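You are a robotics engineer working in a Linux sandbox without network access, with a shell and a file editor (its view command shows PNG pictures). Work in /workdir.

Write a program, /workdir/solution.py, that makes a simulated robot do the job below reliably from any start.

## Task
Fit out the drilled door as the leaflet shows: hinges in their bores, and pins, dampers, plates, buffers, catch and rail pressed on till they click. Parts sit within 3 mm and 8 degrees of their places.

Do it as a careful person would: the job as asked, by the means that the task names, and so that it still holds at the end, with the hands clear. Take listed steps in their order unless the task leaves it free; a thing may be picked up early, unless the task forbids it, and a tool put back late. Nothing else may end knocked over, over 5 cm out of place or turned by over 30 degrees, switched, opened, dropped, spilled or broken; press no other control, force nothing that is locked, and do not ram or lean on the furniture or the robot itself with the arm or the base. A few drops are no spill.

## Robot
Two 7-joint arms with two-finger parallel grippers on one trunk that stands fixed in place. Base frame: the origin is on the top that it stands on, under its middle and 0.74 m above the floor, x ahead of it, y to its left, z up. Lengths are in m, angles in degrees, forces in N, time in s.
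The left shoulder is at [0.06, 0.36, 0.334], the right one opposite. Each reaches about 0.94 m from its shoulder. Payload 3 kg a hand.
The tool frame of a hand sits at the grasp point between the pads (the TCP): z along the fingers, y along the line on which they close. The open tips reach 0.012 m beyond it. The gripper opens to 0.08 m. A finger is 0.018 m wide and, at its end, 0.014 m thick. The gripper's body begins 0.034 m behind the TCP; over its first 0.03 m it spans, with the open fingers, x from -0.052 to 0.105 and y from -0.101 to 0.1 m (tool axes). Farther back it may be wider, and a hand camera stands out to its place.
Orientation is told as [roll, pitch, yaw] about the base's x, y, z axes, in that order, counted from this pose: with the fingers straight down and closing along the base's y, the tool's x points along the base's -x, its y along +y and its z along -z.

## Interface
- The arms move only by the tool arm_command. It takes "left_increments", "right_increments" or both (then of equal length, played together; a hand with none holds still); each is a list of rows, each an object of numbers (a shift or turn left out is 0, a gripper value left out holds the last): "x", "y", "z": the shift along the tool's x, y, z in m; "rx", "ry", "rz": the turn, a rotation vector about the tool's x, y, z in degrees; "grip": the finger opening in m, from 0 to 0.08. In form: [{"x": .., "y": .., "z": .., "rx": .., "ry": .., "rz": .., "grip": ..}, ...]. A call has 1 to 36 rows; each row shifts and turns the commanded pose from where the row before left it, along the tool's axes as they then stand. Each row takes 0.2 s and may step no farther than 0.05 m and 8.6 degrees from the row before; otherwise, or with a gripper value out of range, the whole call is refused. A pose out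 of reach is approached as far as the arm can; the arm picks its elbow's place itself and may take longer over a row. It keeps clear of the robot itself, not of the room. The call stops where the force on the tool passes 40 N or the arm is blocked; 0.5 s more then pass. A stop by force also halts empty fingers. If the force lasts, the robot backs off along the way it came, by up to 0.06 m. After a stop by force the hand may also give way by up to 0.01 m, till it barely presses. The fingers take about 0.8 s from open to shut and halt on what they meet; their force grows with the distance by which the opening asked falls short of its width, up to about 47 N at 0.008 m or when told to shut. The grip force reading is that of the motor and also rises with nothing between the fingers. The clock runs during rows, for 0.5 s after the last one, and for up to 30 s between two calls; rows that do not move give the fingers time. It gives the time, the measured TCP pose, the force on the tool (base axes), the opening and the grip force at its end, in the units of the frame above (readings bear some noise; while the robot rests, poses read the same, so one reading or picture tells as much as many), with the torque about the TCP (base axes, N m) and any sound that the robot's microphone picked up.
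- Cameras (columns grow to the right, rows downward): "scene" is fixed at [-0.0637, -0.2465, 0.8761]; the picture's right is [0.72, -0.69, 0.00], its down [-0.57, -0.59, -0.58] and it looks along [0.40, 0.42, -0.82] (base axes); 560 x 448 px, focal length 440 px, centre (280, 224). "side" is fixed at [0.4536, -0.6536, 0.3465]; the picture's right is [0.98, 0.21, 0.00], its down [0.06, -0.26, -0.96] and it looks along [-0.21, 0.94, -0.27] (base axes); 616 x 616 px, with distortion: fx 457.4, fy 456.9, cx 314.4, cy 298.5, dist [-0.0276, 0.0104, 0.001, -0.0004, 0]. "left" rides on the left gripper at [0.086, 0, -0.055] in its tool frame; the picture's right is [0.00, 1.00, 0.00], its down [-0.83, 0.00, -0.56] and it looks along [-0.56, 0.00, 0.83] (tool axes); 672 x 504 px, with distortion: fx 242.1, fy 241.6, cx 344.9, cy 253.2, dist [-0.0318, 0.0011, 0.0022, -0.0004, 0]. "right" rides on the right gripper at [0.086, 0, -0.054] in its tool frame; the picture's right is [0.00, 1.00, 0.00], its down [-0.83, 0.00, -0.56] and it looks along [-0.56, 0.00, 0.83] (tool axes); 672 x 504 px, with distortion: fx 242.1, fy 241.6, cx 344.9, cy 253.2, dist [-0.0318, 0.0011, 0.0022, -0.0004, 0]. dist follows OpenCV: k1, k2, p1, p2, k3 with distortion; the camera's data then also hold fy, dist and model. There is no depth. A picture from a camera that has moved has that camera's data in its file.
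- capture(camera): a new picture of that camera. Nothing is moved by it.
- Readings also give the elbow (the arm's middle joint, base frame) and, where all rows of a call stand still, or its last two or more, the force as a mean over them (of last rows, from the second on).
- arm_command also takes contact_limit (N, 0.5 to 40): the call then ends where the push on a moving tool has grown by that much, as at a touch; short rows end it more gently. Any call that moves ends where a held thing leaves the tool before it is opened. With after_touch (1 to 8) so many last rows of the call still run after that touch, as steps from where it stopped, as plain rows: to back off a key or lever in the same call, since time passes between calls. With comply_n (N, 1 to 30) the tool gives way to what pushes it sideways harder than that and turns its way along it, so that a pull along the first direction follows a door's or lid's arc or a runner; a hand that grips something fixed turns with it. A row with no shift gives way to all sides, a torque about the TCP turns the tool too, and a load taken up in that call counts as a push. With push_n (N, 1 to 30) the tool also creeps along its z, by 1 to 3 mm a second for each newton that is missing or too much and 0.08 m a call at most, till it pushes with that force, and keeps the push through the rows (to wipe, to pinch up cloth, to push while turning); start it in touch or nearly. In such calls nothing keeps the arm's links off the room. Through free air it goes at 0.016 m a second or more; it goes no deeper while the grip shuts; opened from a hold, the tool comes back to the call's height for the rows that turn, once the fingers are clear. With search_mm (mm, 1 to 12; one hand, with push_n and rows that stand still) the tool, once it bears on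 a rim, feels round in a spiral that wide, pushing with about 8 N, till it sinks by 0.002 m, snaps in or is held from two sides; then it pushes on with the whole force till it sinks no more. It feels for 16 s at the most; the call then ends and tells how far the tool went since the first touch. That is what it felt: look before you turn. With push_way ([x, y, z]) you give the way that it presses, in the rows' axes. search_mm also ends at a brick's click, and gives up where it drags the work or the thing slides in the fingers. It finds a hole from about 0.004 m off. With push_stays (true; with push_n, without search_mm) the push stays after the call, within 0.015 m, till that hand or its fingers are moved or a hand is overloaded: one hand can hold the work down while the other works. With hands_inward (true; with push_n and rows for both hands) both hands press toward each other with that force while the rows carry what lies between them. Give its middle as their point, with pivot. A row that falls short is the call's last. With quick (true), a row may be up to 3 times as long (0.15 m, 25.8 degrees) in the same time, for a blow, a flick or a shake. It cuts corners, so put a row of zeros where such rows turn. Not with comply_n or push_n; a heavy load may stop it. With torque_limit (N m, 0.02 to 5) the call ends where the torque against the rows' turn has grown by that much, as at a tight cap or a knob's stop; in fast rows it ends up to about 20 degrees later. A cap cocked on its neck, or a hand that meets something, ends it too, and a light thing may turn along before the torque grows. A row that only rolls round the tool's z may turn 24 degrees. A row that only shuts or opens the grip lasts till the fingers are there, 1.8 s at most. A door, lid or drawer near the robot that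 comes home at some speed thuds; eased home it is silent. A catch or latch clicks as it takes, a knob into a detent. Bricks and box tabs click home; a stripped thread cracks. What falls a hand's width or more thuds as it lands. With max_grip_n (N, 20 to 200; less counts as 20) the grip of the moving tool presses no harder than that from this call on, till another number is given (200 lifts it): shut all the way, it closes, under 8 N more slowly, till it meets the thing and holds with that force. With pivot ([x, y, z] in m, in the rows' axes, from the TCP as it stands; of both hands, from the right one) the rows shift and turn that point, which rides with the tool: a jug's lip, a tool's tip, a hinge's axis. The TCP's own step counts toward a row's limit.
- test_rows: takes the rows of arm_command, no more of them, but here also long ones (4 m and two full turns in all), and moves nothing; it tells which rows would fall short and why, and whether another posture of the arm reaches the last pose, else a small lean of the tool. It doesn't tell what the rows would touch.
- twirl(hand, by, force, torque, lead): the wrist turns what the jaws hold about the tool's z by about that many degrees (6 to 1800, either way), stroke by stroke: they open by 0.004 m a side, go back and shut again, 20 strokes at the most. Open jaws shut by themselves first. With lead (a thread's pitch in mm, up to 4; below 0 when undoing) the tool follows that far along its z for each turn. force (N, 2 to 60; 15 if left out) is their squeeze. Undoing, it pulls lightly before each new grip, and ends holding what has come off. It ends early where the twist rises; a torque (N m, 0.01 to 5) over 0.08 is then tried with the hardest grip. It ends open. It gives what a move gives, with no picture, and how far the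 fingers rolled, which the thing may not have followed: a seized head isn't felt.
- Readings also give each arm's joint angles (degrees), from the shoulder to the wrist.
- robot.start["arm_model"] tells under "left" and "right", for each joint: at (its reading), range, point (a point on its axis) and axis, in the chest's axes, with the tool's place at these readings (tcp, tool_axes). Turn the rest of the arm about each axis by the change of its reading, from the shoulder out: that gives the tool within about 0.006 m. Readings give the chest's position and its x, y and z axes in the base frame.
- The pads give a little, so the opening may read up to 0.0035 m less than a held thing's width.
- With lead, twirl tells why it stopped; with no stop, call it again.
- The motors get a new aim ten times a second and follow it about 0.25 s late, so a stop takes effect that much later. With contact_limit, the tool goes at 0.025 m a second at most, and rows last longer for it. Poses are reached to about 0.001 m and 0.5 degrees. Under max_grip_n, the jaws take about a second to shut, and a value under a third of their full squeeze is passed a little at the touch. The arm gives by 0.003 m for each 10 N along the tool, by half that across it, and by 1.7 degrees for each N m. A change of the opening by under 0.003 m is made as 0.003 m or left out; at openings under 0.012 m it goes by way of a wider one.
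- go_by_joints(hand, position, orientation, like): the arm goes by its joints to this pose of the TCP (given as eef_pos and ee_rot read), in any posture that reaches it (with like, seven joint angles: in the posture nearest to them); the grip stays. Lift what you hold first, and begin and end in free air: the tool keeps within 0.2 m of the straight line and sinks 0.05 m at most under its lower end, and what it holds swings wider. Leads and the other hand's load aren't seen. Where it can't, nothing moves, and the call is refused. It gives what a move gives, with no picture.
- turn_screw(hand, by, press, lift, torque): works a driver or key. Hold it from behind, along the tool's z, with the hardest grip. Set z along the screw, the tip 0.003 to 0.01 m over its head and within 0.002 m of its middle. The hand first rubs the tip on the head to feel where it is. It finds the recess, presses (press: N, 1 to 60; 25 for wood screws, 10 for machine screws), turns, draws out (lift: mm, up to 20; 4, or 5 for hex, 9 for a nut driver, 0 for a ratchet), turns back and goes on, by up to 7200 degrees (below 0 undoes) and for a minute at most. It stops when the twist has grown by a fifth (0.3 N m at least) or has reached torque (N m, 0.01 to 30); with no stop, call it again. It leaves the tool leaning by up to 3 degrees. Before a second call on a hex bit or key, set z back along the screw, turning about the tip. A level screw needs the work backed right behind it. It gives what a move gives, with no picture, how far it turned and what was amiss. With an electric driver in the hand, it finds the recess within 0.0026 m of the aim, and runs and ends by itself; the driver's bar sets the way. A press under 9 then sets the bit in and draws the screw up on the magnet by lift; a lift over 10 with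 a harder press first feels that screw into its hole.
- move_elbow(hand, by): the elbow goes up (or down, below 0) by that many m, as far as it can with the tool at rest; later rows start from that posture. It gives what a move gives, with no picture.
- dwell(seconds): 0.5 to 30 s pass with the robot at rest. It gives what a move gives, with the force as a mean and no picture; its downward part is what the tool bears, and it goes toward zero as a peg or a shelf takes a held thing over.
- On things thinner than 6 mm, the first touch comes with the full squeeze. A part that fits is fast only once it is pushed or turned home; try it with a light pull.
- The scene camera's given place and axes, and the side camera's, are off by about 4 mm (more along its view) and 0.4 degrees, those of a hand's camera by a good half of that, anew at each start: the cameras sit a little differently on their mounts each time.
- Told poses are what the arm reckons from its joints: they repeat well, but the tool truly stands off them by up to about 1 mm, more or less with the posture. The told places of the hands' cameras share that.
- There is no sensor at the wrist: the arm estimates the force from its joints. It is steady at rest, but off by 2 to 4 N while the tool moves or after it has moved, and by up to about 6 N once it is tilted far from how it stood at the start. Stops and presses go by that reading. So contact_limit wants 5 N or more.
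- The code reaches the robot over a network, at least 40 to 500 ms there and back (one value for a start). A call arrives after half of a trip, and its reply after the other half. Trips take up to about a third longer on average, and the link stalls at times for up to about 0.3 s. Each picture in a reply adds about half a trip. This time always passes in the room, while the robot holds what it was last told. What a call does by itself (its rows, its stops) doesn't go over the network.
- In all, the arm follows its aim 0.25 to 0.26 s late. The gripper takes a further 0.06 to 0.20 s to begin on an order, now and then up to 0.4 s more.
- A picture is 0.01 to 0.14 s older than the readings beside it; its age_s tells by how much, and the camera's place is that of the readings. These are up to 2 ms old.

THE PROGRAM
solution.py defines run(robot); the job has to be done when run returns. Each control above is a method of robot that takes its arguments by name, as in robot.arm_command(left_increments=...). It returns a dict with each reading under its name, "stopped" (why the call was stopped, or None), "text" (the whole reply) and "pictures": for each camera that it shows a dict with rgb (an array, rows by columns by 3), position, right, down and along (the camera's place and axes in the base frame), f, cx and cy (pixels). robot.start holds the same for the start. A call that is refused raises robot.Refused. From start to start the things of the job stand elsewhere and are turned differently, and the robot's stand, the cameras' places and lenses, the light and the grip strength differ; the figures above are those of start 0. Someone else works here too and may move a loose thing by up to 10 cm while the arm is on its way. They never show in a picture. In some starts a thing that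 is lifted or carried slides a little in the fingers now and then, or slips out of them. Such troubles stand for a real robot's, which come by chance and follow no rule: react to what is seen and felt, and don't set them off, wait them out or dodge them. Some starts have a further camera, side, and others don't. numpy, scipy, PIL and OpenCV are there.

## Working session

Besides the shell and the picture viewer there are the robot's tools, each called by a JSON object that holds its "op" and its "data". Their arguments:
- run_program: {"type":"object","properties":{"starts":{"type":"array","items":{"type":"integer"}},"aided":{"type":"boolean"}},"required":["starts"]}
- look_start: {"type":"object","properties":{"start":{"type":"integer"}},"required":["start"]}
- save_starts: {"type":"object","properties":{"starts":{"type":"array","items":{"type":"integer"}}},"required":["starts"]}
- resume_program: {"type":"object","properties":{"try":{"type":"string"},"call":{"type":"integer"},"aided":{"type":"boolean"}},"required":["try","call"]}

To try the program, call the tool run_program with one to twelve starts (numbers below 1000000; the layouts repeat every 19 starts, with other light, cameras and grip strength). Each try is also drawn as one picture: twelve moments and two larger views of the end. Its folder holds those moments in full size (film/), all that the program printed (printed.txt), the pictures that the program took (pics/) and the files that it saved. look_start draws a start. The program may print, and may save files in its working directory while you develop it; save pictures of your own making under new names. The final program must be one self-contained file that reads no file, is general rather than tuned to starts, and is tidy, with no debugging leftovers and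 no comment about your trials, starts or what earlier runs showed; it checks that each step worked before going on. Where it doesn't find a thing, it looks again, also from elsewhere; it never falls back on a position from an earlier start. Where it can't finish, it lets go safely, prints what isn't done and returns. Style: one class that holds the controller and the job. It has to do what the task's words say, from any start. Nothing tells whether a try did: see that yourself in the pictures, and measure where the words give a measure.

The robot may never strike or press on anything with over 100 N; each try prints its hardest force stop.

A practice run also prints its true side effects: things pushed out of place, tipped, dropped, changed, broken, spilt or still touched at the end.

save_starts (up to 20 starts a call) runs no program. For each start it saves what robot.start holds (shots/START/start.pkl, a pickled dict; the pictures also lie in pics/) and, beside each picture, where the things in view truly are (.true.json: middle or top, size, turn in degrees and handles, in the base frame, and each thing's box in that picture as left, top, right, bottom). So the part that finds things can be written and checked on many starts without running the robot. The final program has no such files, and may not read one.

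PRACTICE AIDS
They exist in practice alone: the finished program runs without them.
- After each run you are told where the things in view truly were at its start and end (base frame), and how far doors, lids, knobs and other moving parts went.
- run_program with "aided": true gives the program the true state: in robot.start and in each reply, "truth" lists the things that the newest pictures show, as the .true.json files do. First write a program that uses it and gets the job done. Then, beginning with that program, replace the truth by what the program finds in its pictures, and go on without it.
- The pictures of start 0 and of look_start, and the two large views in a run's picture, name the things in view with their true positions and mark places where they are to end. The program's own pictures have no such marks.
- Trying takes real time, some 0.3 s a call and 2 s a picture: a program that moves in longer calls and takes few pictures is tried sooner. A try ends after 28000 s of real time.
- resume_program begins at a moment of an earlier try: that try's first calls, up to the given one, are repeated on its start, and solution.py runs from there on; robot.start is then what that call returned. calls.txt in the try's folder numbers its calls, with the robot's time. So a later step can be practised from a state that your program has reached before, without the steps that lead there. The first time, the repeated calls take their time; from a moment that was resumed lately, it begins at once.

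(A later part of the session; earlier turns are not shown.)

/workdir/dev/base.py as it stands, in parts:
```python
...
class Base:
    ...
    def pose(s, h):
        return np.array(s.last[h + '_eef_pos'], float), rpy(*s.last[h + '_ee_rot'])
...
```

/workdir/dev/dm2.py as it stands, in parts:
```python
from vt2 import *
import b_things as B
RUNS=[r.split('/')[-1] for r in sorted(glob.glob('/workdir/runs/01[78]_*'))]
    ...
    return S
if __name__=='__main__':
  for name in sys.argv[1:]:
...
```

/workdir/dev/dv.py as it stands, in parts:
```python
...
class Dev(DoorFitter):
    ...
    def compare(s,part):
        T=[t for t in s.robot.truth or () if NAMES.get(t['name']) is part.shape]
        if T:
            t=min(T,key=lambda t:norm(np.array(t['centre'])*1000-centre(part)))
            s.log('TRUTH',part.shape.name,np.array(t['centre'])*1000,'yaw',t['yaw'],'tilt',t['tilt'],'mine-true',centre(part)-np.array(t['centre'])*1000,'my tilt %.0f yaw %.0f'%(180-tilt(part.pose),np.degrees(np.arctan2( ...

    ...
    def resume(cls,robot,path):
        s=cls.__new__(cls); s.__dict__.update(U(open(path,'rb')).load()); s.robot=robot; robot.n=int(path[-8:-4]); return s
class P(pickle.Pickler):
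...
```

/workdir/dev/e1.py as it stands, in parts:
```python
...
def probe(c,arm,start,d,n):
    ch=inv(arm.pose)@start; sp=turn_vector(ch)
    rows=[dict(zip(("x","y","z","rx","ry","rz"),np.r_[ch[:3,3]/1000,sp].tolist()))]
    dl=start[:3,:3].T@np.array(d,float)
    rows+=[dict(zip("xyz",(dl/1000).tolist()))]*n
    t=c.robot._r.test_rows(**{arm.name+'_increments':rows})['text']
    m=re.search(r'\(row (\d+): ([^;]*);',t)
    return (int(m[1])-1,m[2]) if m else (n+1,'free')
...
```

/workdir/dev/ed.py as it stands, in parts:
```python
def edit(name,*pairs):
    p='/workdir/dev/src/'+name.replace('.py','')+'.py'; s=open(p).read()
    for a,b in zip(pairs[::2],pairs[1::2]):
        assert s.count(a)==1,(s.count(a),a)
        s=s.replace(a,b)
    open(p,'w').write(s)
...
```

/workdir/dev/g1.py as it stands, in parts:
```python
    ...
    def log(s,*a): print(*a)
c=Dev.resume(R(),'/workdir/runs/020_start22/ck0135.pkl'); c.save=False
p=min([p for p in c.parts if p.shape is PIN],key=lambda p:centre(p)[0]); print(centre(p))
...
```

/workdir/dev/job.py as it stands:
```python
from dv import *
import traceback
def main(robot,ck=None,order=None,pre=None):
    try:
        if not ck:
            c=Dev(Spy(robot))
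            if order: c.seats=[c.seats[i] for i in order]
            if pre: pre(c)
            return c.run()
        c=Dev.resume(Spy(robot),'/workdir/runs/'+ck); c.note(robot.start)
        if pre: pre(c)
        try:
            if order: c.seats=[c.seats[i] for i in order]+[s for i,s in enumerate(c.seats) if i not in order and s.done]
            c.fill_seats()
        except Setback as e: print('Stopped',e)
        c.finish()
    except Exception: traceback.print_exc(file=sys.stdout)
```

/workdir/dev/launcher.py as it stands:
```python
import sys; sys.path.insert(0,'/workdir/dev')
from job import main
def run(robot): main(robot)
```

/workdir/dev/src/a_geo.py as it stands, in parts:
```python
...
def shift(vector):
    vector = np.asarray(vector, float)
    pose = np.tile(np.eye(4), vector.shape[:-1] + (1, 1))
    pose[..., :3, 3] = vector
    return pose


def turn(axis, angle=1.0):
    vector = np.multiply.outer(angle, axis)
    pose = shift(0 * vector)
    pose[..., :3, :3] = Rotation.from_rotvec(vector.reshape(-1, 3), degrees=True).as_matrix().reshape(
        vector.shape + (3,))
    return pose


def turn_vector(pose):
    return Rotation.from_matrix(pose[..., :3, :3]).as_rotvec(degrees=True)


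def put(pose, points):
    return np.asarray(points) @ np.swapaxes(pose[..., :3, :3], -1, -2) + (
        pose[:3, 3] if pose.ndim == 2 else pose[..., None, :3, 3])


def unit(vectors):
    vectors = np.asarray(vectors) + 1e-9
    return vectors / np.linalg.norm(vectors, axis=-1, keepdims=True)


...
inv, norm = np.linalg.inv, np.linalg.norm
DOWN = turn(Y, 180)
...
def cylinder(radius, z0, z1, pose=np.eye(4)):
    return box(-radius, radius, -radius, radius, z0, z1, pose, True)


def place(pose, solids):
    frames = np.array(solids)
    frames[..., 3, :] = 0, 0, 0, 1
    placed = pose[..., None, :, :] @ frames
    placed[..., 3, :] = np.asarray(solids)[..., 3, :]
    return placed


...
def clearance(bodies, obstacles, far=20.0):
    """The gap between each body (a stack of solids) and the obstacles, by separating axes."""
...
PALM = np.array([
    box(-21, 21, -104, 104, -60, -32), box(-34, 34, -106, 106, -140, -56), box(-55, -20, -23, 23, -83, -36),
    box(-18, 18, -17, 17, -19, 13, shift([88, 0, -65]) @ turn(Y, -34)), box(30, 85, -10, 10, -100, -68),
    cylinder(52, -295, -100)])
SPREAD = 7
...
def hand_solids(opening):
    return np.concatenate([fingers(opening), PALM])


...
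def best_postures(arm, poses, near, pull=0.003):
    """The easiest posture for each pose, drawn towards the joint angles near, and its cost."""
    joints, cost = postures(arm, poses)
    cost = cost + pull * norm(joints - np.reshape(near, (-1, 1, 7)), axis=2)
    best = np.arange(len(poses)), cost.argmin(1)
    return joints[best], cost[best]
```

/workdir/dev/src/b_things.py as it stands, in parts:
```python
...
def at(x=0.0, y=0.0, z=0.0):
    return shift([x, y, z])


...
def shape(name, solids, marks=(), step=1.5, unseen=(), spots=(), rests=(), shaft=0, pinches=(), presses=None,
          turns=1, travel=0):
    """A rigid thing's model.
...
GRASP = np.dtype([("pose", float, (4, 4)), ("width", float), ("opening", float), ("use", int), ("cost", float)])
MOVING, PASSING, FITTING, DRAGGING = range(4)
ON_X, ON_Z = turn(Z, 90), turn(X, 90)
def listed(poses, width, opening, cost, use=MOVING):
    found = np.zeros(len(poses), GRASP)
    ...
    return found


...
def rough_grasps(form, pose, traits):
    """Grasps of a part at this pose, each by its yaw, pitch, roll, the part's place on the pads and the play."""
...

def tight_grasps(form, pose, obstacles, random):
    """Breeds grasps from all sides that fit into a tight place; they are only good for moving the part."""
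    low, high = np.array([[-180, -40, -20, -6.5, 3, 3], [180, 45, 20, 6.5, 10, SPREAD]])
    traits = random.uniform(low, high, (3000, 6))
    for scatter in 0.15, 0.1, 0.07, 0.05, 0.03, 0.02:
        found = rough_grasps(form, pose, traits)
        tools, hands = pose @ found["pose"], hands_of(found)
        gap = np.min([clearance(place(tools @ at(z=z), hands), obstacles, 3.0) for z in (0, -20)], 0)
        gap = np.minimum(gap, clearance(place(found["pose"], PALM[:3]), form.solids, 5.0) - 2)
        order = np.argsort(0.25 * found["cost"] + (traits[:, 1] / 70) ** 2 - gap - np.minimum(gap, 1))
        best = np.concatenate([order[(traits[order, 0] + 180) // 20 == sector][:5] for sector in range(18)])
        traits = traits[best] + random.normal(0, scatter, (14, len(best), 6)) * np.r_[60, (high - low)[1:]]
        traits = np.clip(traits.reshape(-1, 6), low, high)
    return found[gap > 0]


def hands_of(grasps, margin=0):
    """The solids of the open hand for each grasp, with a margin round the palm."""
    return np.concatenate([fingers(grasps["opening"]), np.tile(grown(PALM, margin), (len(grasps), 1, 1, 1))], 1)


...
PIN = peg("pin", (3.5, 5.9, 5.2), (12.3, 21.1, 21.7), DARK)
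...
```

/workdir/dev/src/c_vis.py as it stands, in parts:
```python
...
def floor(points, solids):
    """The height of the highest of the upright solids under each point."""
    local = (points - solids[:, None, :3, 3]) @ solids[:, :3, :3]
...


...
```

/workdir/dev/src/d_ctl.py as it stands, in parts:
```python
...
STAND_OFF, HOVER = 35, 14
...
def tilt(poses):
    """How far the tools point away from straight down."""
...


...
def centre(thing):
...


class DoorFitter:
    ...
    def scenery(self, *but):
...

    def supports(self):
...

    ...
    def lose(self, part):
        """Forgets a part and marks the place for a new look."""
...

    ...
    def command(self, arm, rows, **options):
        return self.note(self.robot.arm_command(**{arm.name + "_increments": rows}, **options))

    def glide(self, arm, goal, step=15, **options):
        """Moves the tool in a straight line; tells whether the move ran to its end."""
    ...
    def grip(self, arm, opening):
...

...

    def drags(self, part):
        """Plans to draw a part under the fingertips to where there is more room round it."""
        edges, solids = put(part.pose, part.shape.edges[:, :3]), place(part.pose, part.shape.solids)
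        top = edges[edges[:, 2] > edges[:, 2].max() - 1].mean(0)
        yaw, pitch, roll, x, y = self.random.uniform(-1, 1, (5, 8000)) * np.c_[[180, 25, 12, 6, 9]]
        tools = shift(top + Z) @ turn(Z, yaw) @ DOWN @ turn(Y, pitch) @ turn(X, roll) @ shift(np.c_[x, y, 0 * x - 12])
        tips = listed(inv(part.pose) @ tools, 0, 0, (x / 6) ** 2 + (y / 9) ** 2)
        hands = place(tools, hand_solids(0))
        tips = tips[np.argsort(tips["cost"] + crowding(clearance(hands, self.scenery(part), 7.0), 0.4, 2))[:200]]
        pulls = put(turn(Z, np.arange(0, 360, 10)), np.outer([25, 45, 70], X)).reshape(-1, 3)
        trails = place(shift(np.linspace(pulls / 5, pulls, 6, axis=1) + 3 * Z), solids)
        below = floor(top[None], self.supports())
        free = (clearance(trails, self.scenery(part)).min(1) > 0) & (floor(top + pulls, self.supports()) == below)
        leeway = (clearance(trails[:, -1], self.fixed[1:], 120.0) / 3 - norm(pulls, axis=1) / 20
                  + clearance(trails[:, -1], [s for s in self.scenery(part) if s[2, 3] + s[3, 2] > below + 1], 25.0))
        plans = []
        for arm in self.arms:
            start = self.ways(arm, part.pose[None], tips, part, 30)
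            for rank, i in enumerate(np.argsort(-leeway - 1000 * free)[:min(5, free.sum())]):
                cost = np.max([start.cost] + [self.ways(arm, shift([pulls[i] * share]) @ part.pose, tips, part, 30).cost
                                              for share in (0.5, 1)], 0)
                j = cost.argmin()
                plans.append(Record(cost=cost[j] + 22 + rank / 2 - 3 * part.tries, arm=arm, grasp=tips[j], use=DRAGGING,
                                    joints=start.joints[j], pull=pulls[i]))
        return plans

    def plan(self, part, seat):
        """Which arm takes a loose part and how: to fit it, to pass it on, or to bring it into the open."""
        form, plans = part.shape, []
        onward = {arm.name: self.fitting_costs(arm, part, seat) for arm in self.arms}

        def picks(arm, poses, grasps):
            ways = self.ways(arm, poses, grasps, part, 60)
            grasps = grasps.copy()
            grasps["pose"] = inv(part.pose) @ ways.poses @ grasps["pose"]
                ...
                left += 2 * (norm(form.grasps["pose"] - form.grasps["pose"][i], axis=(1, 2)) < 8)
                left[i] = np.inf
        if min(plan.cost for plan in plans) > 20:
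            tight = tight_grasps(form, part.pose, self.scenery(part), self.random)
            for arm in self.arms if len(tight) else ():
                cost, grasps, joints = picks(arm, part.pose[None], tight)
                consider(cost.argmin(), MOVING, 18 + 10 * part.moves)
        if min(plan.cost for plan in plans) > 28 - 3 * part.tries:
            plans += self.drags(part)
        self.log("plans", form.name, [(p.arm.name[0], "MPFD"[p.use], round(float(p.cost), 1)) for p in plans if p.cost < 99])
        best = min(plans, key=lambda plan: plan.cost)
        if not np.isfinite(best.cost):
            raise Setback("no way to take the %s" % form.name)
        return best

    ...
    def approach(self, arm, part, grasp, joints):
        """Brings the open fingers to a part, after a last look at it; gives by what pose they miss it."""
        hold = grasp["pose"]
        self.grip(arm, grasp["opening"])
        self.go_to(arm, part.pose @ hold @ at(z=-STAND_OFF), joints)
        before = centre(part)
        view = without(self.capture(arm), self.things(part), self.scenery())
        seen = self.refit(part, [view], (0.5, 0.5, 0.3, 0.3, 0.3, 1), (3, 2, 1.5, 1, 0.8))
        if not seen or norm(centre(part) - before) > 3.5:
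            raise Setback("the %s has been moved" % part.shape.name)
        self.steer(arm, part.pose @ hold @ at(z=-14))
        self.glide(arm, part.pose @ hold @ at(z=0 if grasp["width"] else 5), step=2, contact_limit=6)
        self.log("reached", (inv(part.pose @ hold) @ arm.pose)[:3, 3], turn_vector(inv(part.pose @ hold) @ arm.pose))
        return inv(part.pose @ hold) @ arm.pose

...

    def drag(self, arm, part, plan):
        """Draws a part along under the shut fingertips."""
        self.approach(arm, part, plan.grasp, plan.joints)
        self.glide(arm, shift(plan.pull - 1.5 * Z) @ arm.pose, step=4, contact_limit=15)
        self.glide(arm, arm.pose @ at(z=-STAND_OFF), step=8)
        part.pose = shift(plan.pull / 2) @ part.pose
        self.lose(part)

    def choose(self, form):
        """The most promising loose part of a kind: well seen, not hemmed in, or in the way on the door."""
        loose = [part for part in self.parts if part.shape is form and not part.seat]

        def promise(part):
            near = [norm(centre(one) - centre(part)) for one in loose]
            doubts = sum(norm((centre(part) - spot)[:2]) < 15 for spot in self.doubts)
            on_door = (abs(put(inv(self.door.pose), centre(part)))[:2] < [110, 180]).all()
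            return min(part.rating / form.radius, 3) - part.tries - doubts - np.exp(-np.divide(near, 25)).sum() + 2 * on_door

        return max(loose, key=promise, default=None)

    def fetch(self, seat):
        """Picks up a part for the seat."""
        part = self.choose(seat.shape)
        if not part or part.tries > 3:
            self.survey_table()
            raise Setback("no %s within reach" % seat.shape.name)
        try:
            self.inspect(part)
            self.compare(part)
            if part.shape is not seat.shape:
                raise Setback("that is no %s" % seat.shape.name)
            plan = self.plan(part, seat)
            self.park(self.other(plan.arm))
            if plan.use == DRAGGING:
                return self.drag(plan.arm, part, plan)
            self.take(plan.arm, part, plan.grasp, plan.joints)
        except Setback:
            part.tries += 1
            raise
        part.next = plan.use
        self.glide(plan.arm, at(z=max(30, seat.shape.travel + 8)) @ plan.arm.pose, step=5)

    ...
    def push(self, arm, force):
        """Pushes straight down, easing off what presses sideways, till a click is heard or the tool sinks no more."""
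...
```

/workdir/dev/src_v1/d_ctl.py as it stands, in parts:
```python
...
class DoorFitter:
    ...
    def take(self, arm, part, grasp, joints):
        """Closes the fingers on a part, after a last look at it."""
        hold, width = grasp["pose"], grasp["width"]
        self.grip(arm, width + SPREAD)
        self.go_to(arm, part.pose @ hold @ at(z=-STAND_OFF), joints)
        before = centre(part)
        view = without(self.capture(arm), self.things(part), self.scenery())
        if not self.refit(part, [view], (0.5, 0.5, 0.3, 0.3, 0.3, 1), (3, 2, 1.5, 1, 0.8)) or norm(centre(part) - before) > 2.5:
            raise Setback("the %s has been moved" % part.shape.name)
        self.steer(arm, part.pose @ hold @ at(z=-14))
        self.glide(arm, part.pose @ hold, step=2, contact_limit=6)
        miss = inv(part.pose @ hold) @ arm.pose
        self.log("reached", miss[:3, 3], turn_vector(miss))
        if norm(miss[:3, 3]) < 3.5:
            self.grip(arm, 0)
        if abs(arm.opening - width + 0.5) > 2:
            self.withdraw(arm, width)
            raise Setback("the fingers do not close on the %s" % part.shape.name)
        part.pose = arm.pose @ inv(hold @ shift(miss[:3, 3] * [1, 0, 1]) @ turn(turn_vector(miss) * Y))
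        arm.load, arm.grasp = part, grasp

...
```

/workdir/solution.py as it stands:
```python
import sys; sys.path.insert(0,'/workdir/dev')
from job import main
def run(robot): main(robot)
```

```bash
cd /workdir/dev; cp -r src src_020; cat ed.py; cat > e2.py <<'E'
from ed import *
edit('b_things','MOVING, PASSING, FITTING, DRAGGING','MOVING, PASSING, FITTING, NUDGING')
s=open('src/b_things.py').read()
a=s.index('def tight_grasps'); b=s.index('def hands_of')
s=s[:a]+'''def breed(judge, low, high, random):
    """Rows of traits that the judge finds little fault with. The first trait is a yaw, which is kept varied."""
    low, high = np.r_[-180, low], np.r_[180, high]
    traits = random.uniform(low, high, (4000, len(low)))
    for scatter in 0.15, 0.1, 0.07, 0.05, 0.03, 0.02:
        order = np.argsort(judge(traits))
        best = np.concatenate([order[(traits[order, 0] + 180) // 20 == sector][:5] for sector in range(18)])
        traits = traits[best] + random.normal(0, scatter, (14, len(best), len(low))) * np.minimum(high - low, 85)
        traits = np.clip(traits.reshape(-1, len(low)), low, high)
    return traits[np.argsort(judge(traits))]


def tight_grasps(form, pose, obstacles, random):
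    """Grasps from all sides that fit into a tight place; they are only good for moving the part."""
    def faults(traits):
        found = rough_grasps(form, pose, traits)
        tools, hands = pose @ found["pose"], hands_of(found)
        gap = np.min([clearance(place(tools @ at(z=z), hands), obstacles, 3.0) for z in (0, -20)], 0)
        gap = np.minimum(gap, clearance(place(found["pose"], PALM[:3]), form.solids, 5.0) - 2)
        return 0.25 * found["cost"] + (traits[:, 1] / 70) ** 2 - gap - np.minimum(gap, 1)

    return rough_grasps(form, pose, breed(faults, [-40, -20, -6.5, 3, 3], [45, 20, 6.5, 10, SPREAD], random))


def pushers(form, pose, push, obstacles, random):
    """Ways to set the shut fingertips behind a part, so that they take it along on this level push."""
    solids, hand, ahead = place(pose, form.solids), hand_solids(0), unit(push)

    def tools_of(traits):
        yaw, pitch, roll = traits[:, :3].T
        tips = put(pose, form.middle) + traits[:, 3:] @ [-ahead, np.cross(Z, ahead), Z]
        return shift(tips) @ turn(Z, yaw) @ DOWN @ turn(Y, pitch) @ turn(X, roll) @ at(z=-12)

    def faults(traits):
        tools = tools_of(traits)
        gap = np.min([clearance(place(moved, hand), obstacles, 2.5) for moved in (tools, shift(push) @ tools)], 0)
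        gap = np.minimum(gap, clearance(place(tools, hand), solids, 3.0) - 0.5)
        bite = clearance(place(shift(9 * ahead) @ tools, hand), solids)
        return np.maximum(bite, -4) - 2 * gap + (traits[:, 1] / 50) ** 2 + (traits[:, 4] / 7) ** 2

    traits = breed(faults, [-40, -20, 5, -12, -form.radius], [45, 20, form.radius + 20, 12, 8], random)
    traits = traits[faults(traits) < -2]
    return listed(inv(pose) @ tools_of(traits), 0, 0, faults(traits) / 2 + 4.5)


'''+s[b:]
open('src/b_things.py','w').write(s)
s=open('src/d_ctl.py').read()
a=s.index('    def drags'); b=s.index('    def plan(')
s=s[:a]+'''    def nudges(self, part):
        """Plans to push a part with the fingertips to where there is more room round it."""
        middle, obstacles = centre(part), self.scenery(part)
        pushes = put(turn(Z, np.arange(0, 360, 10)), np.outer([20, 35, 55], X)).reshape(-1, 3)
        trails = place(shift(np.linspace(pushes / 5, pushes, 6, axis=1) + 3 * Z) @ part.pose, part.shape.solids)
        below = floor(middle[None], self.supports())
        free = (clearance(trails, obstacles).min(1) > 0) & (floor(middle + pushes, self.supports()) == below)
        leeway = (clearance(trails[:, -1], self.fixed[1:], 120.0) / 3 - norm(pushes, axis=1) / 20
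                  + clearance(trails[:, -1], [s for s in obstacles if s[2, 3] + s[3, 2] > below + 1], 25.0))
        plans, best = [], leeway.max()
        for _ in range(4):
            if free.any():
                i = np.where(free, leeway, -np.inf).argmax()
                free &= norm(pushes - pushes[i], axis=1) > 22
                tips = pushers(part.shape, part.pose, pushes[i], obstacles, self.random)
                for arm in self.arms if len(tips) else ():
                    ways = [self.ways(arm, shift([share * pushes[i]]) @ part.pose, tips, part, 30) for share in (0, 0.5, 1)]
                    cost = np.max([way.cost for way in ways], 0) + (best - leeway[i]) / 4
                    j = cost.argmin()
                    plans.append(Record(cost=cost[j] + 23 - 3 * part.tries + 2 * self.doubt(part), arm=arm, grasp=tips[j],
                                        use=NUDGING, joints=ways[0].joints[j], push=pushes[i] + 2 * unit(pushes[i])))
        return plans

'''+s[b:]
a=s.index('    def drag('); b=s.index('    def choose')
s=s[:a]+'''    def nudge(self, arm, part, plan):
        """Pushes a part along with the shut fingertips."""
        if norm(self.approach(arm, part, plan.grasp, plan.joints)[:3, 3]) < 3.5:
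            self.glide(arm, shift(plan.push) @ arm.pose, step=3, contact_limit=10)
        self.glide(arm, arm.pose @ at(z=-STAND_OFF), step=8)
        self.lose(part)

    def doubt(self, part):
        """How often a part has been lost sight of at this part's place."""
        return sum(norm((centre(part) - spot)[:2]) < 15 for spot in self.doubts)

'''+s[b:]
open('src/d_ctl.py','w').write(s)
edit('d_ctl','''            doubts = sum(norm((centre(part) - spot)[:2]) < 15 for spot in self.doubts)
''','',
'''            return min(part.rating / form.radius, 3) - part.tries - doubts - np.exp(-np.divide(near, 25)).sum() + 2 * on_door''',
'''            return (min(part.rating / form.radius, 3) - part.tries - self.doubt(part)
                    - np.exp(-np.divide(near, 25)).sum() + 2 * on_door)''',
'plans += self.drags(part)','plans += self.nudges(part)',
'''plan.use == DRAGGING:
                return self.drag(''','''plan.use == NUDGING:
                return self.nudge(''',
'part.pose @ hold @ at(z=0 if grasp["width"] else 5), step=2','part.pose @ hold, step=2')
E
python3 e2.py; cat > g3.py <<'E'
from dv import *
import time
class R:
    n=0;truth=None
    def log(s,*a): print(*a)
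for ck,spot in(('020_start22/ck0135.pkl',(207,-380)),('020_start23/ck0135.pkl',(136,-248)),('018_start14/ck0135.pkl',(273,-174)),('018_start14/ck0135.pkl',(330,-170))):
    import glob
    f=sorted(glob.glob('/workdir/runs/'+ck.split('/')[0]+'/ck*.pkl')); f=[x for x in f if int(x[-8:-4])>=130][0]
    c=Dev.resume(R(),f); c.save=False
    p=min([p for p in c.parts if p.shape is PIN],key=lambda p:norm(centre(p)[:2]-spot)); print(centre(p))
    for k in range(2):
        t=time.time(); P=c.nudges(p); print('%.1fs'%(time.time()-t))
        for pl in P:
            T=p.pose@pl.grasp['pose']
            if pl.cost<99: print('  ',pl.arm.name,round(pl.cost,1),pl.push.round(),'tilt %.0f'%tilt(T),(put(T,12*Z)-centre(p)).round(1),'gc %.1f'%pl.grasp['cost'])
        t=time.time(); c.plan(p,c.seats[5]); print('%.1fs'%(time.time()-t))
E
python3 g3.py | sed "s/('\([lr]\)', '\([A-Z]\)', \([0-9.]*\))/\1\2\3/g"
```

```text
def edit(name,*pairs):
    p='/workdir/dev/src/'+name.replace('.py','')+'.py'; s=open(p).read()
    for a,b in zip(pairs[::2],pairs[1::2]):
        assert s.count(a)==1,(s.count(a),a)
        s=s.replace(a,b)
    open(p,'w').write(s)
def func(name,fname,text,indent=4):
    """replace (or delete, with text='') a whole def"""
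    import re
    p='/workdir/dev/src/'+name.replace('.py','')+'.py'; s=open(p).read(); pad=' '*indent
    m=re.search(r'^%sdef %s\(.*?(?=^\n+(?: {0,%d}\S)|\Z)'%(pad,fname,indent),s,re.S|re.M); assert m,fname
    s=s[:m.start()]+text.lstrip('\n')+s[m.end():]
    open(p,'w').write(s)
[ 206.9 -380.    15.1]
11.5s
   right 36.1 [-22.   0.   0.] tilt 14 [26.3 -6.1  2. ] gc 1.2
    plans pin [rM30.9, rD36.5, rD35.7, rD40.6]
13.9s
11.2s
   right 33.4 [57.  0.  0.] tilt 21 [-9.7  2.3  8. ] gc 3.4
   right 36.3 [22.  0.  0.] tilt 21 [-10.4   1.8   8. ] gc 3.4
   right 35.8 [-22.   0.   0.] tilt 16 [25.1 -5.9  3.2] gc 1.2
    plans pin [rM31.6, rD35.9, rD40.0]
11.8s
[ 137.8 -245.8    4.8]
0.0s
    plans pin []Traceback (most recent call last):
  File "/workdir/dev/g3.py", line 16, in <module>
    t=time.time(); c.plan(p,c.seats[5]); print('%.1fs'%(time.time()-t))
                   ~~~~~~^^^^^^^^^^^^^^
  File "/workdir/dev/src/d_ctl.py", line 609, in plan
    raise Setback("no way to take the %s" % form.name)
a_geo.Setback: no way to take the pin
```

```bash
cd /workdir/dev; grep "CHECKPOINT\|inspect pin\|found pin" ../runs/020_start23/log.txt | head -24 | cut -c1-150; cat > g3.py <<'E'
from dv import *
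import time,glob
class R:
    n=0;truth=None
    def log(s,*a): print(*a)
def case(ck,spot,yaw):
    f=sorted(glob.glob('/workdir/runs/'+ck+'/ck*.pkl')); f=[x for x in f if int(x[-8:-4])>=130][0]
    c=Dev.resume(R(),f); c.save=False
    p=min([p for p in c.parts if p.shape is PIN],key=lambda p:norm(centre(p)[:2]-spot[:2])); print(centre(p),p.pose[:3,2])
    p.pose=shift(spot)@turn(Z,yaw)@turn(Y,90)@shift(-PIN.middle)
    return c,p
if __name__=='__main__':
 for a in(('020_start23',(136,-248,6),93),('020_start23',(136,-248,6),-87),('018_start14',(273,-174,15),-9),('018_start14',(330,-170,15),93)):
    c,p=case(*a)
    for k in range(1):
        t=time.time(); P=c.nudges(p); print('%.1fs'%(time.time()-t))
        for pl in P:
            T=p.pose@pl.grasp['pose']
            if pl.cost<99: print('  ',pl.arm.name,round(pl.cost,1),pl.push.round(),'tilt %.0f'%tilt(T),(put(T,12*Z)-centre(p)).round(1),'gc %.1f'%pl.grasp['cost'])
        t=time.time()
        try: c.plan(p,c.seats[5])
        except Setback as e: print(e)
E
python3 g3.py | sed "s/('\([lr]\)', '\([A-Z]\)', \([0-9.]*\))/\1\2\3/g"
```

```text
    found pin [ 320.  -240.5   15.8] 31.81
    found pin [ 241.4 -193.5   23.9] 31.06
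    found pin [ 137.8 -245.8    4.8] 24.99
    found pin [ 258.7 -228.1   16.1] 23.67
    CHECKPOINT 72
    CHECKPOINT 94
    CHECKPOINT 106
    CHECKPOINT 127
    CHECKPOINT 137
    inspect pin [(40, 'pin', np.float64(-0.0)), (40, 'pin', np.float64(-0.0)), (22, 'pin', np.float64(-0.0)), (22, 'pin', np.float64(-0.2))] [ 320.2 -
    CHECKPOINT 159
    CHECKPOINT 166
    inspect pin [(48, 'pin', np.float64(0.1)), (24, 'pin', np.float64(1.0)), (22, 'pin', np.float64(0.1)), (21, 'pin', np.float64(-0.0))] [315.6  40.7
    CHECKPOINT 190
    CHECKPOINT 208
    CHECKPOINT 224
    inspect pin [(57, 'pin', np.float64(1.0)), (56, 'pin', np.float64(1.0)), (44, 'pin', np.float64(1.0)), (27, 'pin', np.float64(-1.0))] [ 240.4 -195
    CHECKPOINT 246
    CHECKPOINT 257
    inspect pin [(61, 'pin', np.float64(0.0)), (28, 'pin', np.float64(-0.1)), (23, 'pin', np.float64(-0.1)), (15, 'pin', np.float64(-1.0))] [ 135.  -2
    CHECKPOINT 273
    found pin [ 134.1 -246.5    6.2] 56.9
    CHECKPOINT 285
    inspect pin [(56, 'pin', np.float64(-0.0)), (56, 'pin', np.float64(-0.0)), (32, 'pin', np.float64(-0.1)), (28, 'pin', np.float64(1.0))] [ 134.1 -2
[ 137.8 -245.8    4.8] [-1.   0.1 -0.2]
12.9s
   right 34.3 [-24.  28.   0.] tilt 26 [ 13.8 -12.9   7.7] gc 2.1
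   left 33.3 [-49.  29.   0.] tilt 23 [14.7 -7.3  8. ] gc 3.2
   right 36.8 [-49.  29.   0.] tilt 23 [14.7 -7.3  8. ] gc 3.2
    plans pin [rD35.0, rD36.4]
[ 137.8 -245.8    4.8] [-1.   0.1 -0.2]
11.0s
    plans pin []
no way to take the pin
[ 273.9 -175.4   15.3] [-0.1 -1.  -0. ]
6.0s
   left 27.9 [-11. -19.   0.] tilt 16 [8.5 1.6 7.4] gc 3.3
   right 27.8 [-11. -19.   0.] tilt 25 [8.6 1.4 8. ] gc 2.6
   left 27.8 [-22.   4.   0.] tilt 18 [27.6 -5.2  8. ] gc 1.8
   right 30.3 [-22.   4.   0.] tilt 20 [27.4 -3.8  7.9] gc 1.9
    plans pin [lD28.1, rD27.9, lD28.0, rD30.2]
[ 330.9 -171.3   15.1] [-1.  -0.1 -0. ]
7.4s
   left 27.6 [ 56. -10.   0.] tilt 16 [-22.   -3.9   8. ] gc 1.3
   right 27.3 [ 56. -10.   0.] tilt 15 [-23.4  -2.    7.5] gc 1.1
    plans pin [lD27.0, rD27.0]
```

```bash
cd /workdir/dev; cat > g4.py <<'E'
from g3 import *
import b_things
c,p=case('020_start23',(136,-248,6),183)
obs=c.scenery(p)
for ang in range(0,360,30):
    push=put(turn(Z,ang),[35,0,0]); t=time.time()
    tips=pushers(PIN,p.pose,push,obs,c.random); out=''
    if len(tips):
      for arm in c.arms:
        w=[c.ways(arm,shift([s*push])@p.pose,tips,p,30) for s in (0,.5,1)]; cost=np.max([x.cost for x in w],0); j=cost.argmin()
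        T=p.pose@tips[j]['pose']; out+=' %s %.1f (%d) tilt %.0f gc %.1f %s'%(arm.name,cost[j],np.isfinite(cost).sum(),tilt(T),tips[j]['cost'],(put(T,12*Z)-centre(p)).round(1))
    print(ang,len(tips),out,'%.1fs'%(time.time()-t))
tg=tight_grasps(PIN,p.pose,obs,c.random)
for arm in c.arms:
    w=c.ways(arm,p.pose[None],tg,p,60); print(arm.name,len(tg),np.sort(w.cost)[:5])
E
python3 g4.py
```

```text
[ 137.8 -245.8    4.8] [-1.   0.1 -0.2]
0 2  left inf (0) tilt 28 gc 3.1 [-31.8   8.4   4.2] right 11.2 (1) tilt 28 gc 3.1 [-31.8   8.4   4.2] 3.1s
30 0  3.3s
60 0  3.2s
90 16  left inf (0) tilt 34 gc 2.7 [  4.3 -14.9   6.5] right inf (0) tilt 34 gc 2.7 [  4.3 -14.9   6.5] 3.3s
120 1  left inf (0) tilt 27 gc 3.5 [ 10.4 -17.9   5.2] right inf (0) tilt 27 gc 3.5 [ 10.4 -17.9   5.2] 3.0s
150 0  3.2s
180 0  3.0s
210 0  3.0s
240 0  3.0s
270 0  3.0s
300 0  3.1s
330 39  left inf (0) tilt 26 gc 2.5 [-28.7  14.3  -1. ] right 9.7 (5) tilt 27 gc 3.2 [-27.5  16.5   4.1] 3.2s
left 1260 [inf inf inf inf inf]
right 1260 [inf inf inf inf inf]
```

```bash
cd /workdir/dev; cat > x2.py <<'E'
from dv import *
import re
def main(robot):
    c=DoorFitter(robot); L,R=c.arms
    def rows(cur,poses):
        out=[]
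        for T in poses:
            ch=inv(cur)@T; out.append(dict(zip(('x','y','z','rx','ry','rz'),np.r_[ch[:3,3]/1000,turn_vector(ch)].tolist()))); cur=T
        return out
    first=True
    for op in (0,):
      c.grip(L,op); c.grip(R,op)
      for arm,base,bear in ((L,(60,-360),56),(L,(60,-360),20),(R,(60,-360),56),(R,(60,-360),0)):
        for z,spin,lean in ((18,0,0),(18,0,15),(18,0,30),(18,0,42),(18,90,0),(18,90,20),(18,45,20),(60,0,0),(100,0,0),(160,0,0)):
            def pose(r): return at(*base,z)@turn(Z,bear)@at(r)@turn(Y,lean)@turn(Z,spin+180)@DOWN
            rs=np.arange(230,70,-5.); P=[at(z=150)@pose(300),pose(260)]+[pose(r) for r in rs]
            t=robot.test_rows(**{arm.name+'_increments':rows(arm.pose,P)})['text']
            if first: print(t); first=False
            m=re.search(r'row (\d+)',t); k=int(m.group(1))-1 if m else None
            gaps=None if k is None else [int(clearance(s[None],[cylinder(1,0,280,at(*base))],300.)+1) for s in place(P[k],hand_solids(op))]
            print(arm.name,bear,z,spin,lean,'first fail r',None if k is None else ([300,260]+list(rs))[k],gaps,t[t.find('row'):][:110].replace('\n',' '))
E
printf "import sys; sys.path.insert(0,'/workdir/dev')\nfrom x2 import main\ndef run(robot): main(robot)\n" > ../solution.py
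```

```text
(no output)
```

{"op": "run_program", "data": {"starts": [23], "aided": true}}

```text
start 23: the program ran to its end; ended at 15 s after 42 calls; force stops 0; side effects: none; picture: runs/021_start23/film.png
truly, at the start (base frame, m): cup hinge middle [0.43, 0.299, 0.044], turned -81.0 degrees; cup hinge middle [0.325, 0.295, 0.044], turned -90.0 degrees; hinge damper middle [0.44, 0.404, 0.02], turned -15.0 degrees; cross plate middle [0.25, 0.319, 0.021], turned -18.0 degrees; hinge damper middle [0.362, 0.48, 0.011], turned -127.0 degrees; cross plate middle [0.319, 0.426, 0.021], turned 159.0 degrees; locking pin middle [0.136, -0.248, 0.006], turned 93.0 degrees; locking pin middle [0.241, -0.195, 0.024], turned -90.0 degrees; locking pin middle [0.258, -0.229, 0.015], turned -118.0 degrees; locking pin middle [0.32, -0.242, 0.015], turned 14.0 degrees; door buffer middle [0.383, -0.299, 0.016], turned -136.0 degrees; door buffer middle [0.273, -0.319, 0.016], turned -29.0 degrees; catch button middle [0.218, -0.314, 0.02], turned 174.0 degrees; glove rail middle [0.31, -0.27, 0.04], turned 0.0 degrees; door leaflet middle [0.583, 0.071, 0.133], turned -91.0 degrees; green kit board middle [0.31, 0.045, 0.013], turned -90.0 degrees
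truly, at the end (base frame, m): cup hinge middle [0.43, 0.299, 0.044], turned -81.0 degrees; cup hinge middle [0.325, 0.295, 0.044], turned -90.0 degrees; hinge damper middle [0.44, 0.404, 0.02], turned -15.0 degrees; cross plate middle [0.25, 0.319, 0.021], turned -18.0 degrees; hinge damper middle [0.362, 0.48, 0.011], turned -127.0 degrees; cross plate middle [0.319, 0.426, 0.021], turned 159.0 degrees; locking pin middle [0.136, -0.248, 0.006], turned 93.0 degrees; locking pin middle [0.241, -0.195, 0.024], turned -90.0 degrees; locking pin middle [0.258, -0.229, 0.015], turned -118.0 degrees; locking pin middle [0.32, -0.242, 0.015], turned 14.0 degrees; door buffer middle [0.383, -0.299, 0.016], turned -136.0 degrees; door buffer middle [0.273, -0.319, 0.016], turned -29.0 degrees; catch button middle [0.218, -0.314, 0.02], turned 174.0 degrees; glove rail middle [0.31, -0.27, 0.04], turned 0.0 degrees; door leaflet middle [0.583, 0.071, 0.133], turned -91.0 degrees; green kit board middle [0.31, 0.045, 0.013], turned -90.0 degrees
 21, 22, 23, 24, 25, 26, 27, 28, 29,
right 56 100 0 0 first fail r 300 [290, 289, 288, 290, 289, 288, 278, 265, 244, 301, 301, 248] row 1, 2, 3, 4, 5, 6, 7, 8, 9, 10, 11, 12, 13, 14, 15, 16, 17, 18, 19, 20, 21, 22, 23, 24, 25, 26, 27, 28, 29,
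right 56 160 0 0 first fail r 300 [291, 290, 289, 291, 290, 289, 279, 266, 245, 301, 301, 273] row 1, 2, 3, 4, 5, 6, 7, 8, 9, 10, 11, 12, 13, 14, 15, 16, 17, 18, 19, 20, 21, 22, 23, 24, 25, 26, 27, 28, 29,
right 0 18 0 0 first fail r 260 [250, 249, 248, 250, 249, 248, 238, 225, 204, 301, 289, 207] row 2, 3, 4, 5, 6, 7, 8, 9, 10, 11, 12, 13, 14, 15, 16, 17, 18, 19, 20, 21, 22, 23, 24, 25, 26, 27, 28, 29, 30
right 0 18 0 15 first fail r 200.0 [188, 190, 192, 188, 190, 192, 187, 181, 156, 280, 246, 175] row 9, 10, 11, 12, 13, 14, 15, 16, 17, 18, 19, 20, 21, 22, 23, 24, 25, 26, 27, 28, 29, 30, 31, 32, 33, 34 (row
right 0 18 0 30 first fail r 140.0 [126, 132, 137, 126, 132, 137, 137, 138, 110, 229, 199, 144] row 21, 22, 23, 24, 25, 26, 27, 28, 29, 30, 31, 32, 33, 34 (row 21: joint 4, 7 at its end (1 is at the shoulde
right 0 18 0 42 first fail r 105.0 [90, 98, 106, 90, 98, 106, 110, 117, 88, 196, 172, 133] row 28, 29, 30, 31, 32, 33, 34 (row 28: the arm would meet the robot's body; short by 0.004 m and 0.0 degrees;
right 0 18 90 0 first fail r 195.0 [194, 194, 194, 180, 173, 167, 90, 88, 172, 189, 185, 142] row 10, 11, 12, 13, 14, 15, 16, 17, 18, 19, 20, 21, 22, 23, 24, 25, 26, 27, 28, 29, 30, 31, 32, 33, 34 (row 10
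right 0 18 90 20 first fail r 175.0 [170, 175, 179, 157, 155, 154, 88, 94, 166, 192, 189, 160] row 14, 15, 16, 17, 18, 19, 20, 21, 22, 23, 24, 25, 26, 27, 28, 29, 30, 31, 32, 33, 34 (row 14: the arm would 
right 0 18 45 20 first fail r 150.0 [140, 144, 147, 130, 130, 129, 96, 90, 112, 212, 188, 135] row 19, 20, 21, 22, 23, 24, 25, 26, 27, 28, 29, 30, 31, 32, 33, 34 (row 19: joint 4 at its end (1 is at the sh
right 0 60 0 0 first fail r 260 [250, 249, 248, 250, 249, 248, 238, 225, 204, 301, 289, 207] row 2, 3, 4, 5, 6, 7, 8, 9, 10, 11, 12, 13, 14, 15, 16, 17, 18, 19, 20, 21, 22, 23, 24, 25, 26, 27, 28, 29, 30
right 0 100 0 0 first fail r 260 [250, 249, 248, 250, 249, 248, 238, 225, 204, 301, 289, 207] row 2, 3, 4, 5, 6, 7, 8, 9, 10, 11, 12, 13, 14, 15, 16, 17, 18, 19, 20, 21, 22, 23, 24, 25, 26, 27, 28, 29, 30
right 0 160 0 0 first fail r 260 [250, 249, 248, 250, 249, 248, 238, 225, 204, 301, 289, 207] row 2, 3, 4, 5, 6, 7, 8, 9, 10, 11, 12, 13, 14, 15, 16, 17, 18, 19, 20, 21, 22, 23, 24, 25, 26, 27, 28, 29, 30
```

```bash
cd /workdir; sed 's/row [0-9, ]* (/(/' runs/021_start23/printed.txt | cut -c1-190 | head -26
```

```text
left hand would fall short: (row 19: the arm would meet the robot's body; short by 0.007 m and 0.0 degrees; no clear posture reaches the last pose from here)
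left 56 18 0 0 first fail r 150.0 [140, 139, 138, 140, 139, 138, 128, 115, 94, 215, 179, 97] (row 19: the arm would meet the robot's bod
left 56 18 0 15 first fail r 140.0 [128, 130, 132, 128, 130, 132, 127, 121, 96, 220, 186, 115] (row 21: the arm would meet the robot's body; short
left 56 18 0 30 first fail r 120.0 [106, 112, 117, 106, 112, 117, 117, 118, 90, 209, 179, 124] (row 25: the arm would meet the robot's body; short by 0.007 m and 
left 56 18 0 42 first fail r 105.0 [90, 98, 106, 90, 98, 106, 110, 117, 88, 196, 172, 133] (row 28: the arm would meet the robot's body; short by 0.007 m and 0.0 degrees;
left 56 18 90 0 first fail r 205.0 [204, 204, 204, 190, 183, 177, 100, 98, 182, 198, 195, 152] (
left 56 18 90 20 first fail r 180.0 [175, 180, 184, 162, 160, 159, 93, 99, 171, 196, 194, 165] (row 13: the arm wo
left 56 18 45 20 first fail r 140.0 [130, 134, 137, 120, 120, 120, 89, 83, 102, 203, 178, 125] (row 21: the arm would meet the robot's body; short
left 56 60 0 0 first fail r 150.0 [140, 139, 138, 140, 139, 138, 128, 115, 94, 215, 179, 97] (row 19: the arm would meet the robot's bod
left 56 100 0 0 first fail r 150.0 [140, 139, 138, 140, 139, 138, 128, 115, 94, 215, 179, 97] (row 19: the arm would meet the other arm; 
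left 56 160 0 0 first fail r 150.0 [140, 139, 138, 140, 139, 138, 128, 115, 94, 215, 179, 97] (row 19: the arm would meet the other arm; 
left 20 18 0 0 first fail r 300 [290, 289, 288, 290, 289, 288, 278, 265, 244, 301, 301, 247] row 1, 2, 3, 4, 5, 6, 7, 8, 9, 10, 11, 12, 13, 14, 15, 16, 17, 18, 19, 20, 21, 22, 23, 24, 25, 26
left 20 18 0 15 first fail r 300 [288, 290, 292, 288, 290, 292, 287, 281, 256, 301, 301, 275] row 1, 2, 3, 4, 5, 6, 7, 8, 9, 10, 11, 12, 13, 14, 15, 16, 17, 18, 19, 20, 21, 22, 23, 24, 25, 2
left 20 18 0 30 first fail r 300 [286, 292, 297, 286, 292, 297, 297, 298, 270, 301, 301, 301] row 1, 2, 3, 4, 5, 6, 7, 8, 9, 10, 11, 12, 13, 14, 15, 16, 17, 18, 19, 20, 21, 22, 23, 24, 25, 2
left 20 18 0 42 first fail r 300 [285, 293, 301, 285, 293, 301, 301, 301, 283, 301, 301, 301] row 1, 2, 3, 4, 5, 6, 7, 8, 9, 10, 11, 12, 13, 14, 15, 16, 17, 18, 19, 20, 21, 22, 23, 24, 25, 2
left 20 18 90 0 first fail r 300 [299, 299, 299, 285, 278, 272, 195, 193, 277, 289, 290, 247] row 1, 2, 3, 4, 5, 6, 7, 8, 9, 10, 11, 12, 13, 14, 15, 16, 17, 18, 19, 20, 21, 22, 23, 24, 25, 2
left 20 18 90 20 first fail r 300 [295, 300, 301, 282, 280, 279, 213, 219, 291, 301, 301, 285] row 1, 2, 3, 4, 5, 6, 7, 8, 9, 10, 11, 12, 13, 14, 15, 16, 17, 18, 19, 20, 21, 22, 23, 24, 25, 
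left 20 18 45 20 first fail r 300 [289, 294, 297, 280, 280, 279, 227, 226, 261, 301, 301, 285] row 1, 2, 3, 4, 5, 6, 7, 8, 9, 10, 11, 12, 13, 14, 15, 16, 17, 18, 19, 20, 21, 22, 23, 24, 25, 
left 20 60 0 0 first fail r 300 [290, 289, 288, 290, 289, 288, 278, 265, 244, 301, 301, 248] row 1, 2, 3, 4, 5, 6, 7, 8, 9, 10, 11, 12, 13, 14, 15, 16, 17, 18, 19, 20, 21, 22, 23, 24, 25, 26
left 20 100 0 0 first fail r 300 [290, 289, 288, 290, 289, 288, 278, 265, 244, 301, 301, 248] row 1, 2, 3, 4, 5, 6, 7, 8, 9, 10, 11, 12, 13, 14, 15, 16, 17, 18, 19, 20, 21, 22, 23, 24, 25, 2
left 20 160 0 0 first fail r 300 [291, 290, 289, 291, 290, 289, 278, 266, 245, 301, 301, 254] row 1, 2, 3, 4, 5, 6, 7, 8, 9, 10, 11, 12, 13, 14, 15, 16, 17, 18, 19, 20, 21, 22, 23, 24, 25, 2
right 56 18 0 0 first fail r 300 [290, 289, 288, 290, 289, 288, 278, 265, 244, 301, 301, 247] (row 1: join
right 56 18 0 15 first fail r 300 [288, 290, 292, 288, 290, 292, 287, 281, 256, 301, 301, 275] row 1, 2, 3, 4, 5, 6, 7, 8, 9, 10, 11, 12, 13, 14, 15, 16, 17, 18, 19, 20, 21, 22, 23, 24, 25, 
right 56 18 0 30 first fail r 300 [286, 292, 297, 286, 292, 297, 297, 298, 270, 301, 301, 301] row 1, 2, 3, 4, 5, 6, 7, 8, 9, 10, 11, 12, 13, 14, 15, 16, 17, 18, 19, 20, 21, 22, 23, 24, 25, 
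right 56 18 0 42 first fail r 300 [285, 293, 301, 285, 293, 301, 301, 301, 283, 301, 301, 301] row 1, 2, 3, 4, 5, 6, 7, 8, 9, 10, 11, 12, 13, 14, 15, 16, 17, 18, 19, 20, 21, 22, 23, 24, 25, 
right 56 18 90 0 first fail r 200.0 [199, 199, 199, 185, 178, 172, 95, 93, 177, 193, 190, 147] (row
```

```bash
cd /workdir/dev; cp launcher.py ../solution.py; cat > g5.py <<'E'
from g3 import *
c,p=case('020_start23',(136,-248,6),183)
obs=c.scenery(p); L=c.arms[0]
for pitch in (20,30,40):
 for back in (6,9,12,15):
  for yaw in (56,70):
    T=shift([136-4,-248-back,0])@turn(Z,yaw)@turn(Y,pitch)@turn(Z,180)@DOWN@at(z=-12)
    low=put(T,[[x,y,12] for x in(9,-9) for y in (14.5,-14.5)])[:,2].min(); T=at(z=7.5-low)@T
    h=place(T,hand_solids(0))
    g=listed((inv(p.pose)@T)[None],0,0,0)
    print(pitch,back,yaw,'part %.1f obs %.1f bite %.1f'%(clearance(h,place(p.pose,PIN.solids)),clearance(h,obs),clearance(place(at(y=9),h),place(p.pose,PIN.solids))),[round(c.ways(a,p.pose[None],g,p,30).cost[0],1) for a in c.arms],'strain %.1f'%best_postures(L,T[None],L.joints,0)[1][0])
E
python3 g5.py | sed 's/np.float64//g'
```

```text
[ 137.8 -245.8    4.8] [-1.   0.1 -0.2]
20 6 56 part -3.6 obs -5.0 bite -1.1 [(inf), (inf)] strain 0.7
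20 6 70 part -3.8 obs -10.8 bite -0.9 [(inf), (inf)] strain 0.7
20 9 56 part -4.4 obs -7.5 bite -1.9 [(inf), (inf)] strain 0.7
20 9 70 part -4.4 obs -11.8 bite -1.8 [(inf), (inf)] strain 0.7
20 12 56 part -4.4 obs -10.0 bite -2.8 [(inf), (inf)] strain 0.7
20 12 70 part -4.4 obs -14.5 bite -2.8 [(inf), (inf)] strain 0.7
20 15 56 part -4.3 obs -12.4 bite -3.6 [(inf), (inf)] strain 0.7
20 15 70 part -2.2 obs -17.4 bite -3.8 [(inf), (inf)] strain 0.7
30 6 56 part -3.6 obs -13.7 bite -0.9 [(inf), (inf)] strain 0.9
30 6 70 part -3.8 obs -10.8 bite 0.4 [(inf), (inf)] strain 1.0
30 9 56 part -4.4 obs -11.5 bite -2.0 [(inf), (inf)] strain 0.9
30 9 70 part -4.4 obs -11.8 bite -1.0 [(inf), (inf)] strain 1.0
30 12 56 part -4.4 obs -10.2 bite -2.4 [(inf), (inf)] strain 0.9
30 12 70 part -4.1 obs -12.8 bite -2.3 [(inf), (inf)] strain 1.0
30 15 56 part -3.7 obs -11.9 bite -3.6 [(inf), (inf)] strain 0.9
30 15 70 part -1.6 obs -13.8 bite -3.8 [(inf), (inf)] strain 1.0
40 6 56 part -3.9 obs -14.7 bite -1.2 [(inf), (inf)] strain 1.3
40 6 70 part -4.3 obs -14.2 bite 0.7 [(inf), (inf)] strain 1.8
40 9 56 part -4.4 obs -14.2 bite -2.0 [(inf), (inf)] strain 1.3
40 9 70 part -4.4 obs -14.2 bite -1.1 [(inf), (inf)] strain 1.8
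40 12 56 part -4.4 obs -14.2 bite -2.3 [(inf), (inf)] strain 1.3
40 12 70 part -3.3 obs -14.2 bite -2.4 [(inf), (inf)] strain 1.8
40 15 56 part -3.0 obs -15.0 bite -3.9 [(inf), (inf)] strain 1.3
40 15 70 part -1.2 obs -14.2 bite -4.3 [(inf), (inf)] strain 1.8
```

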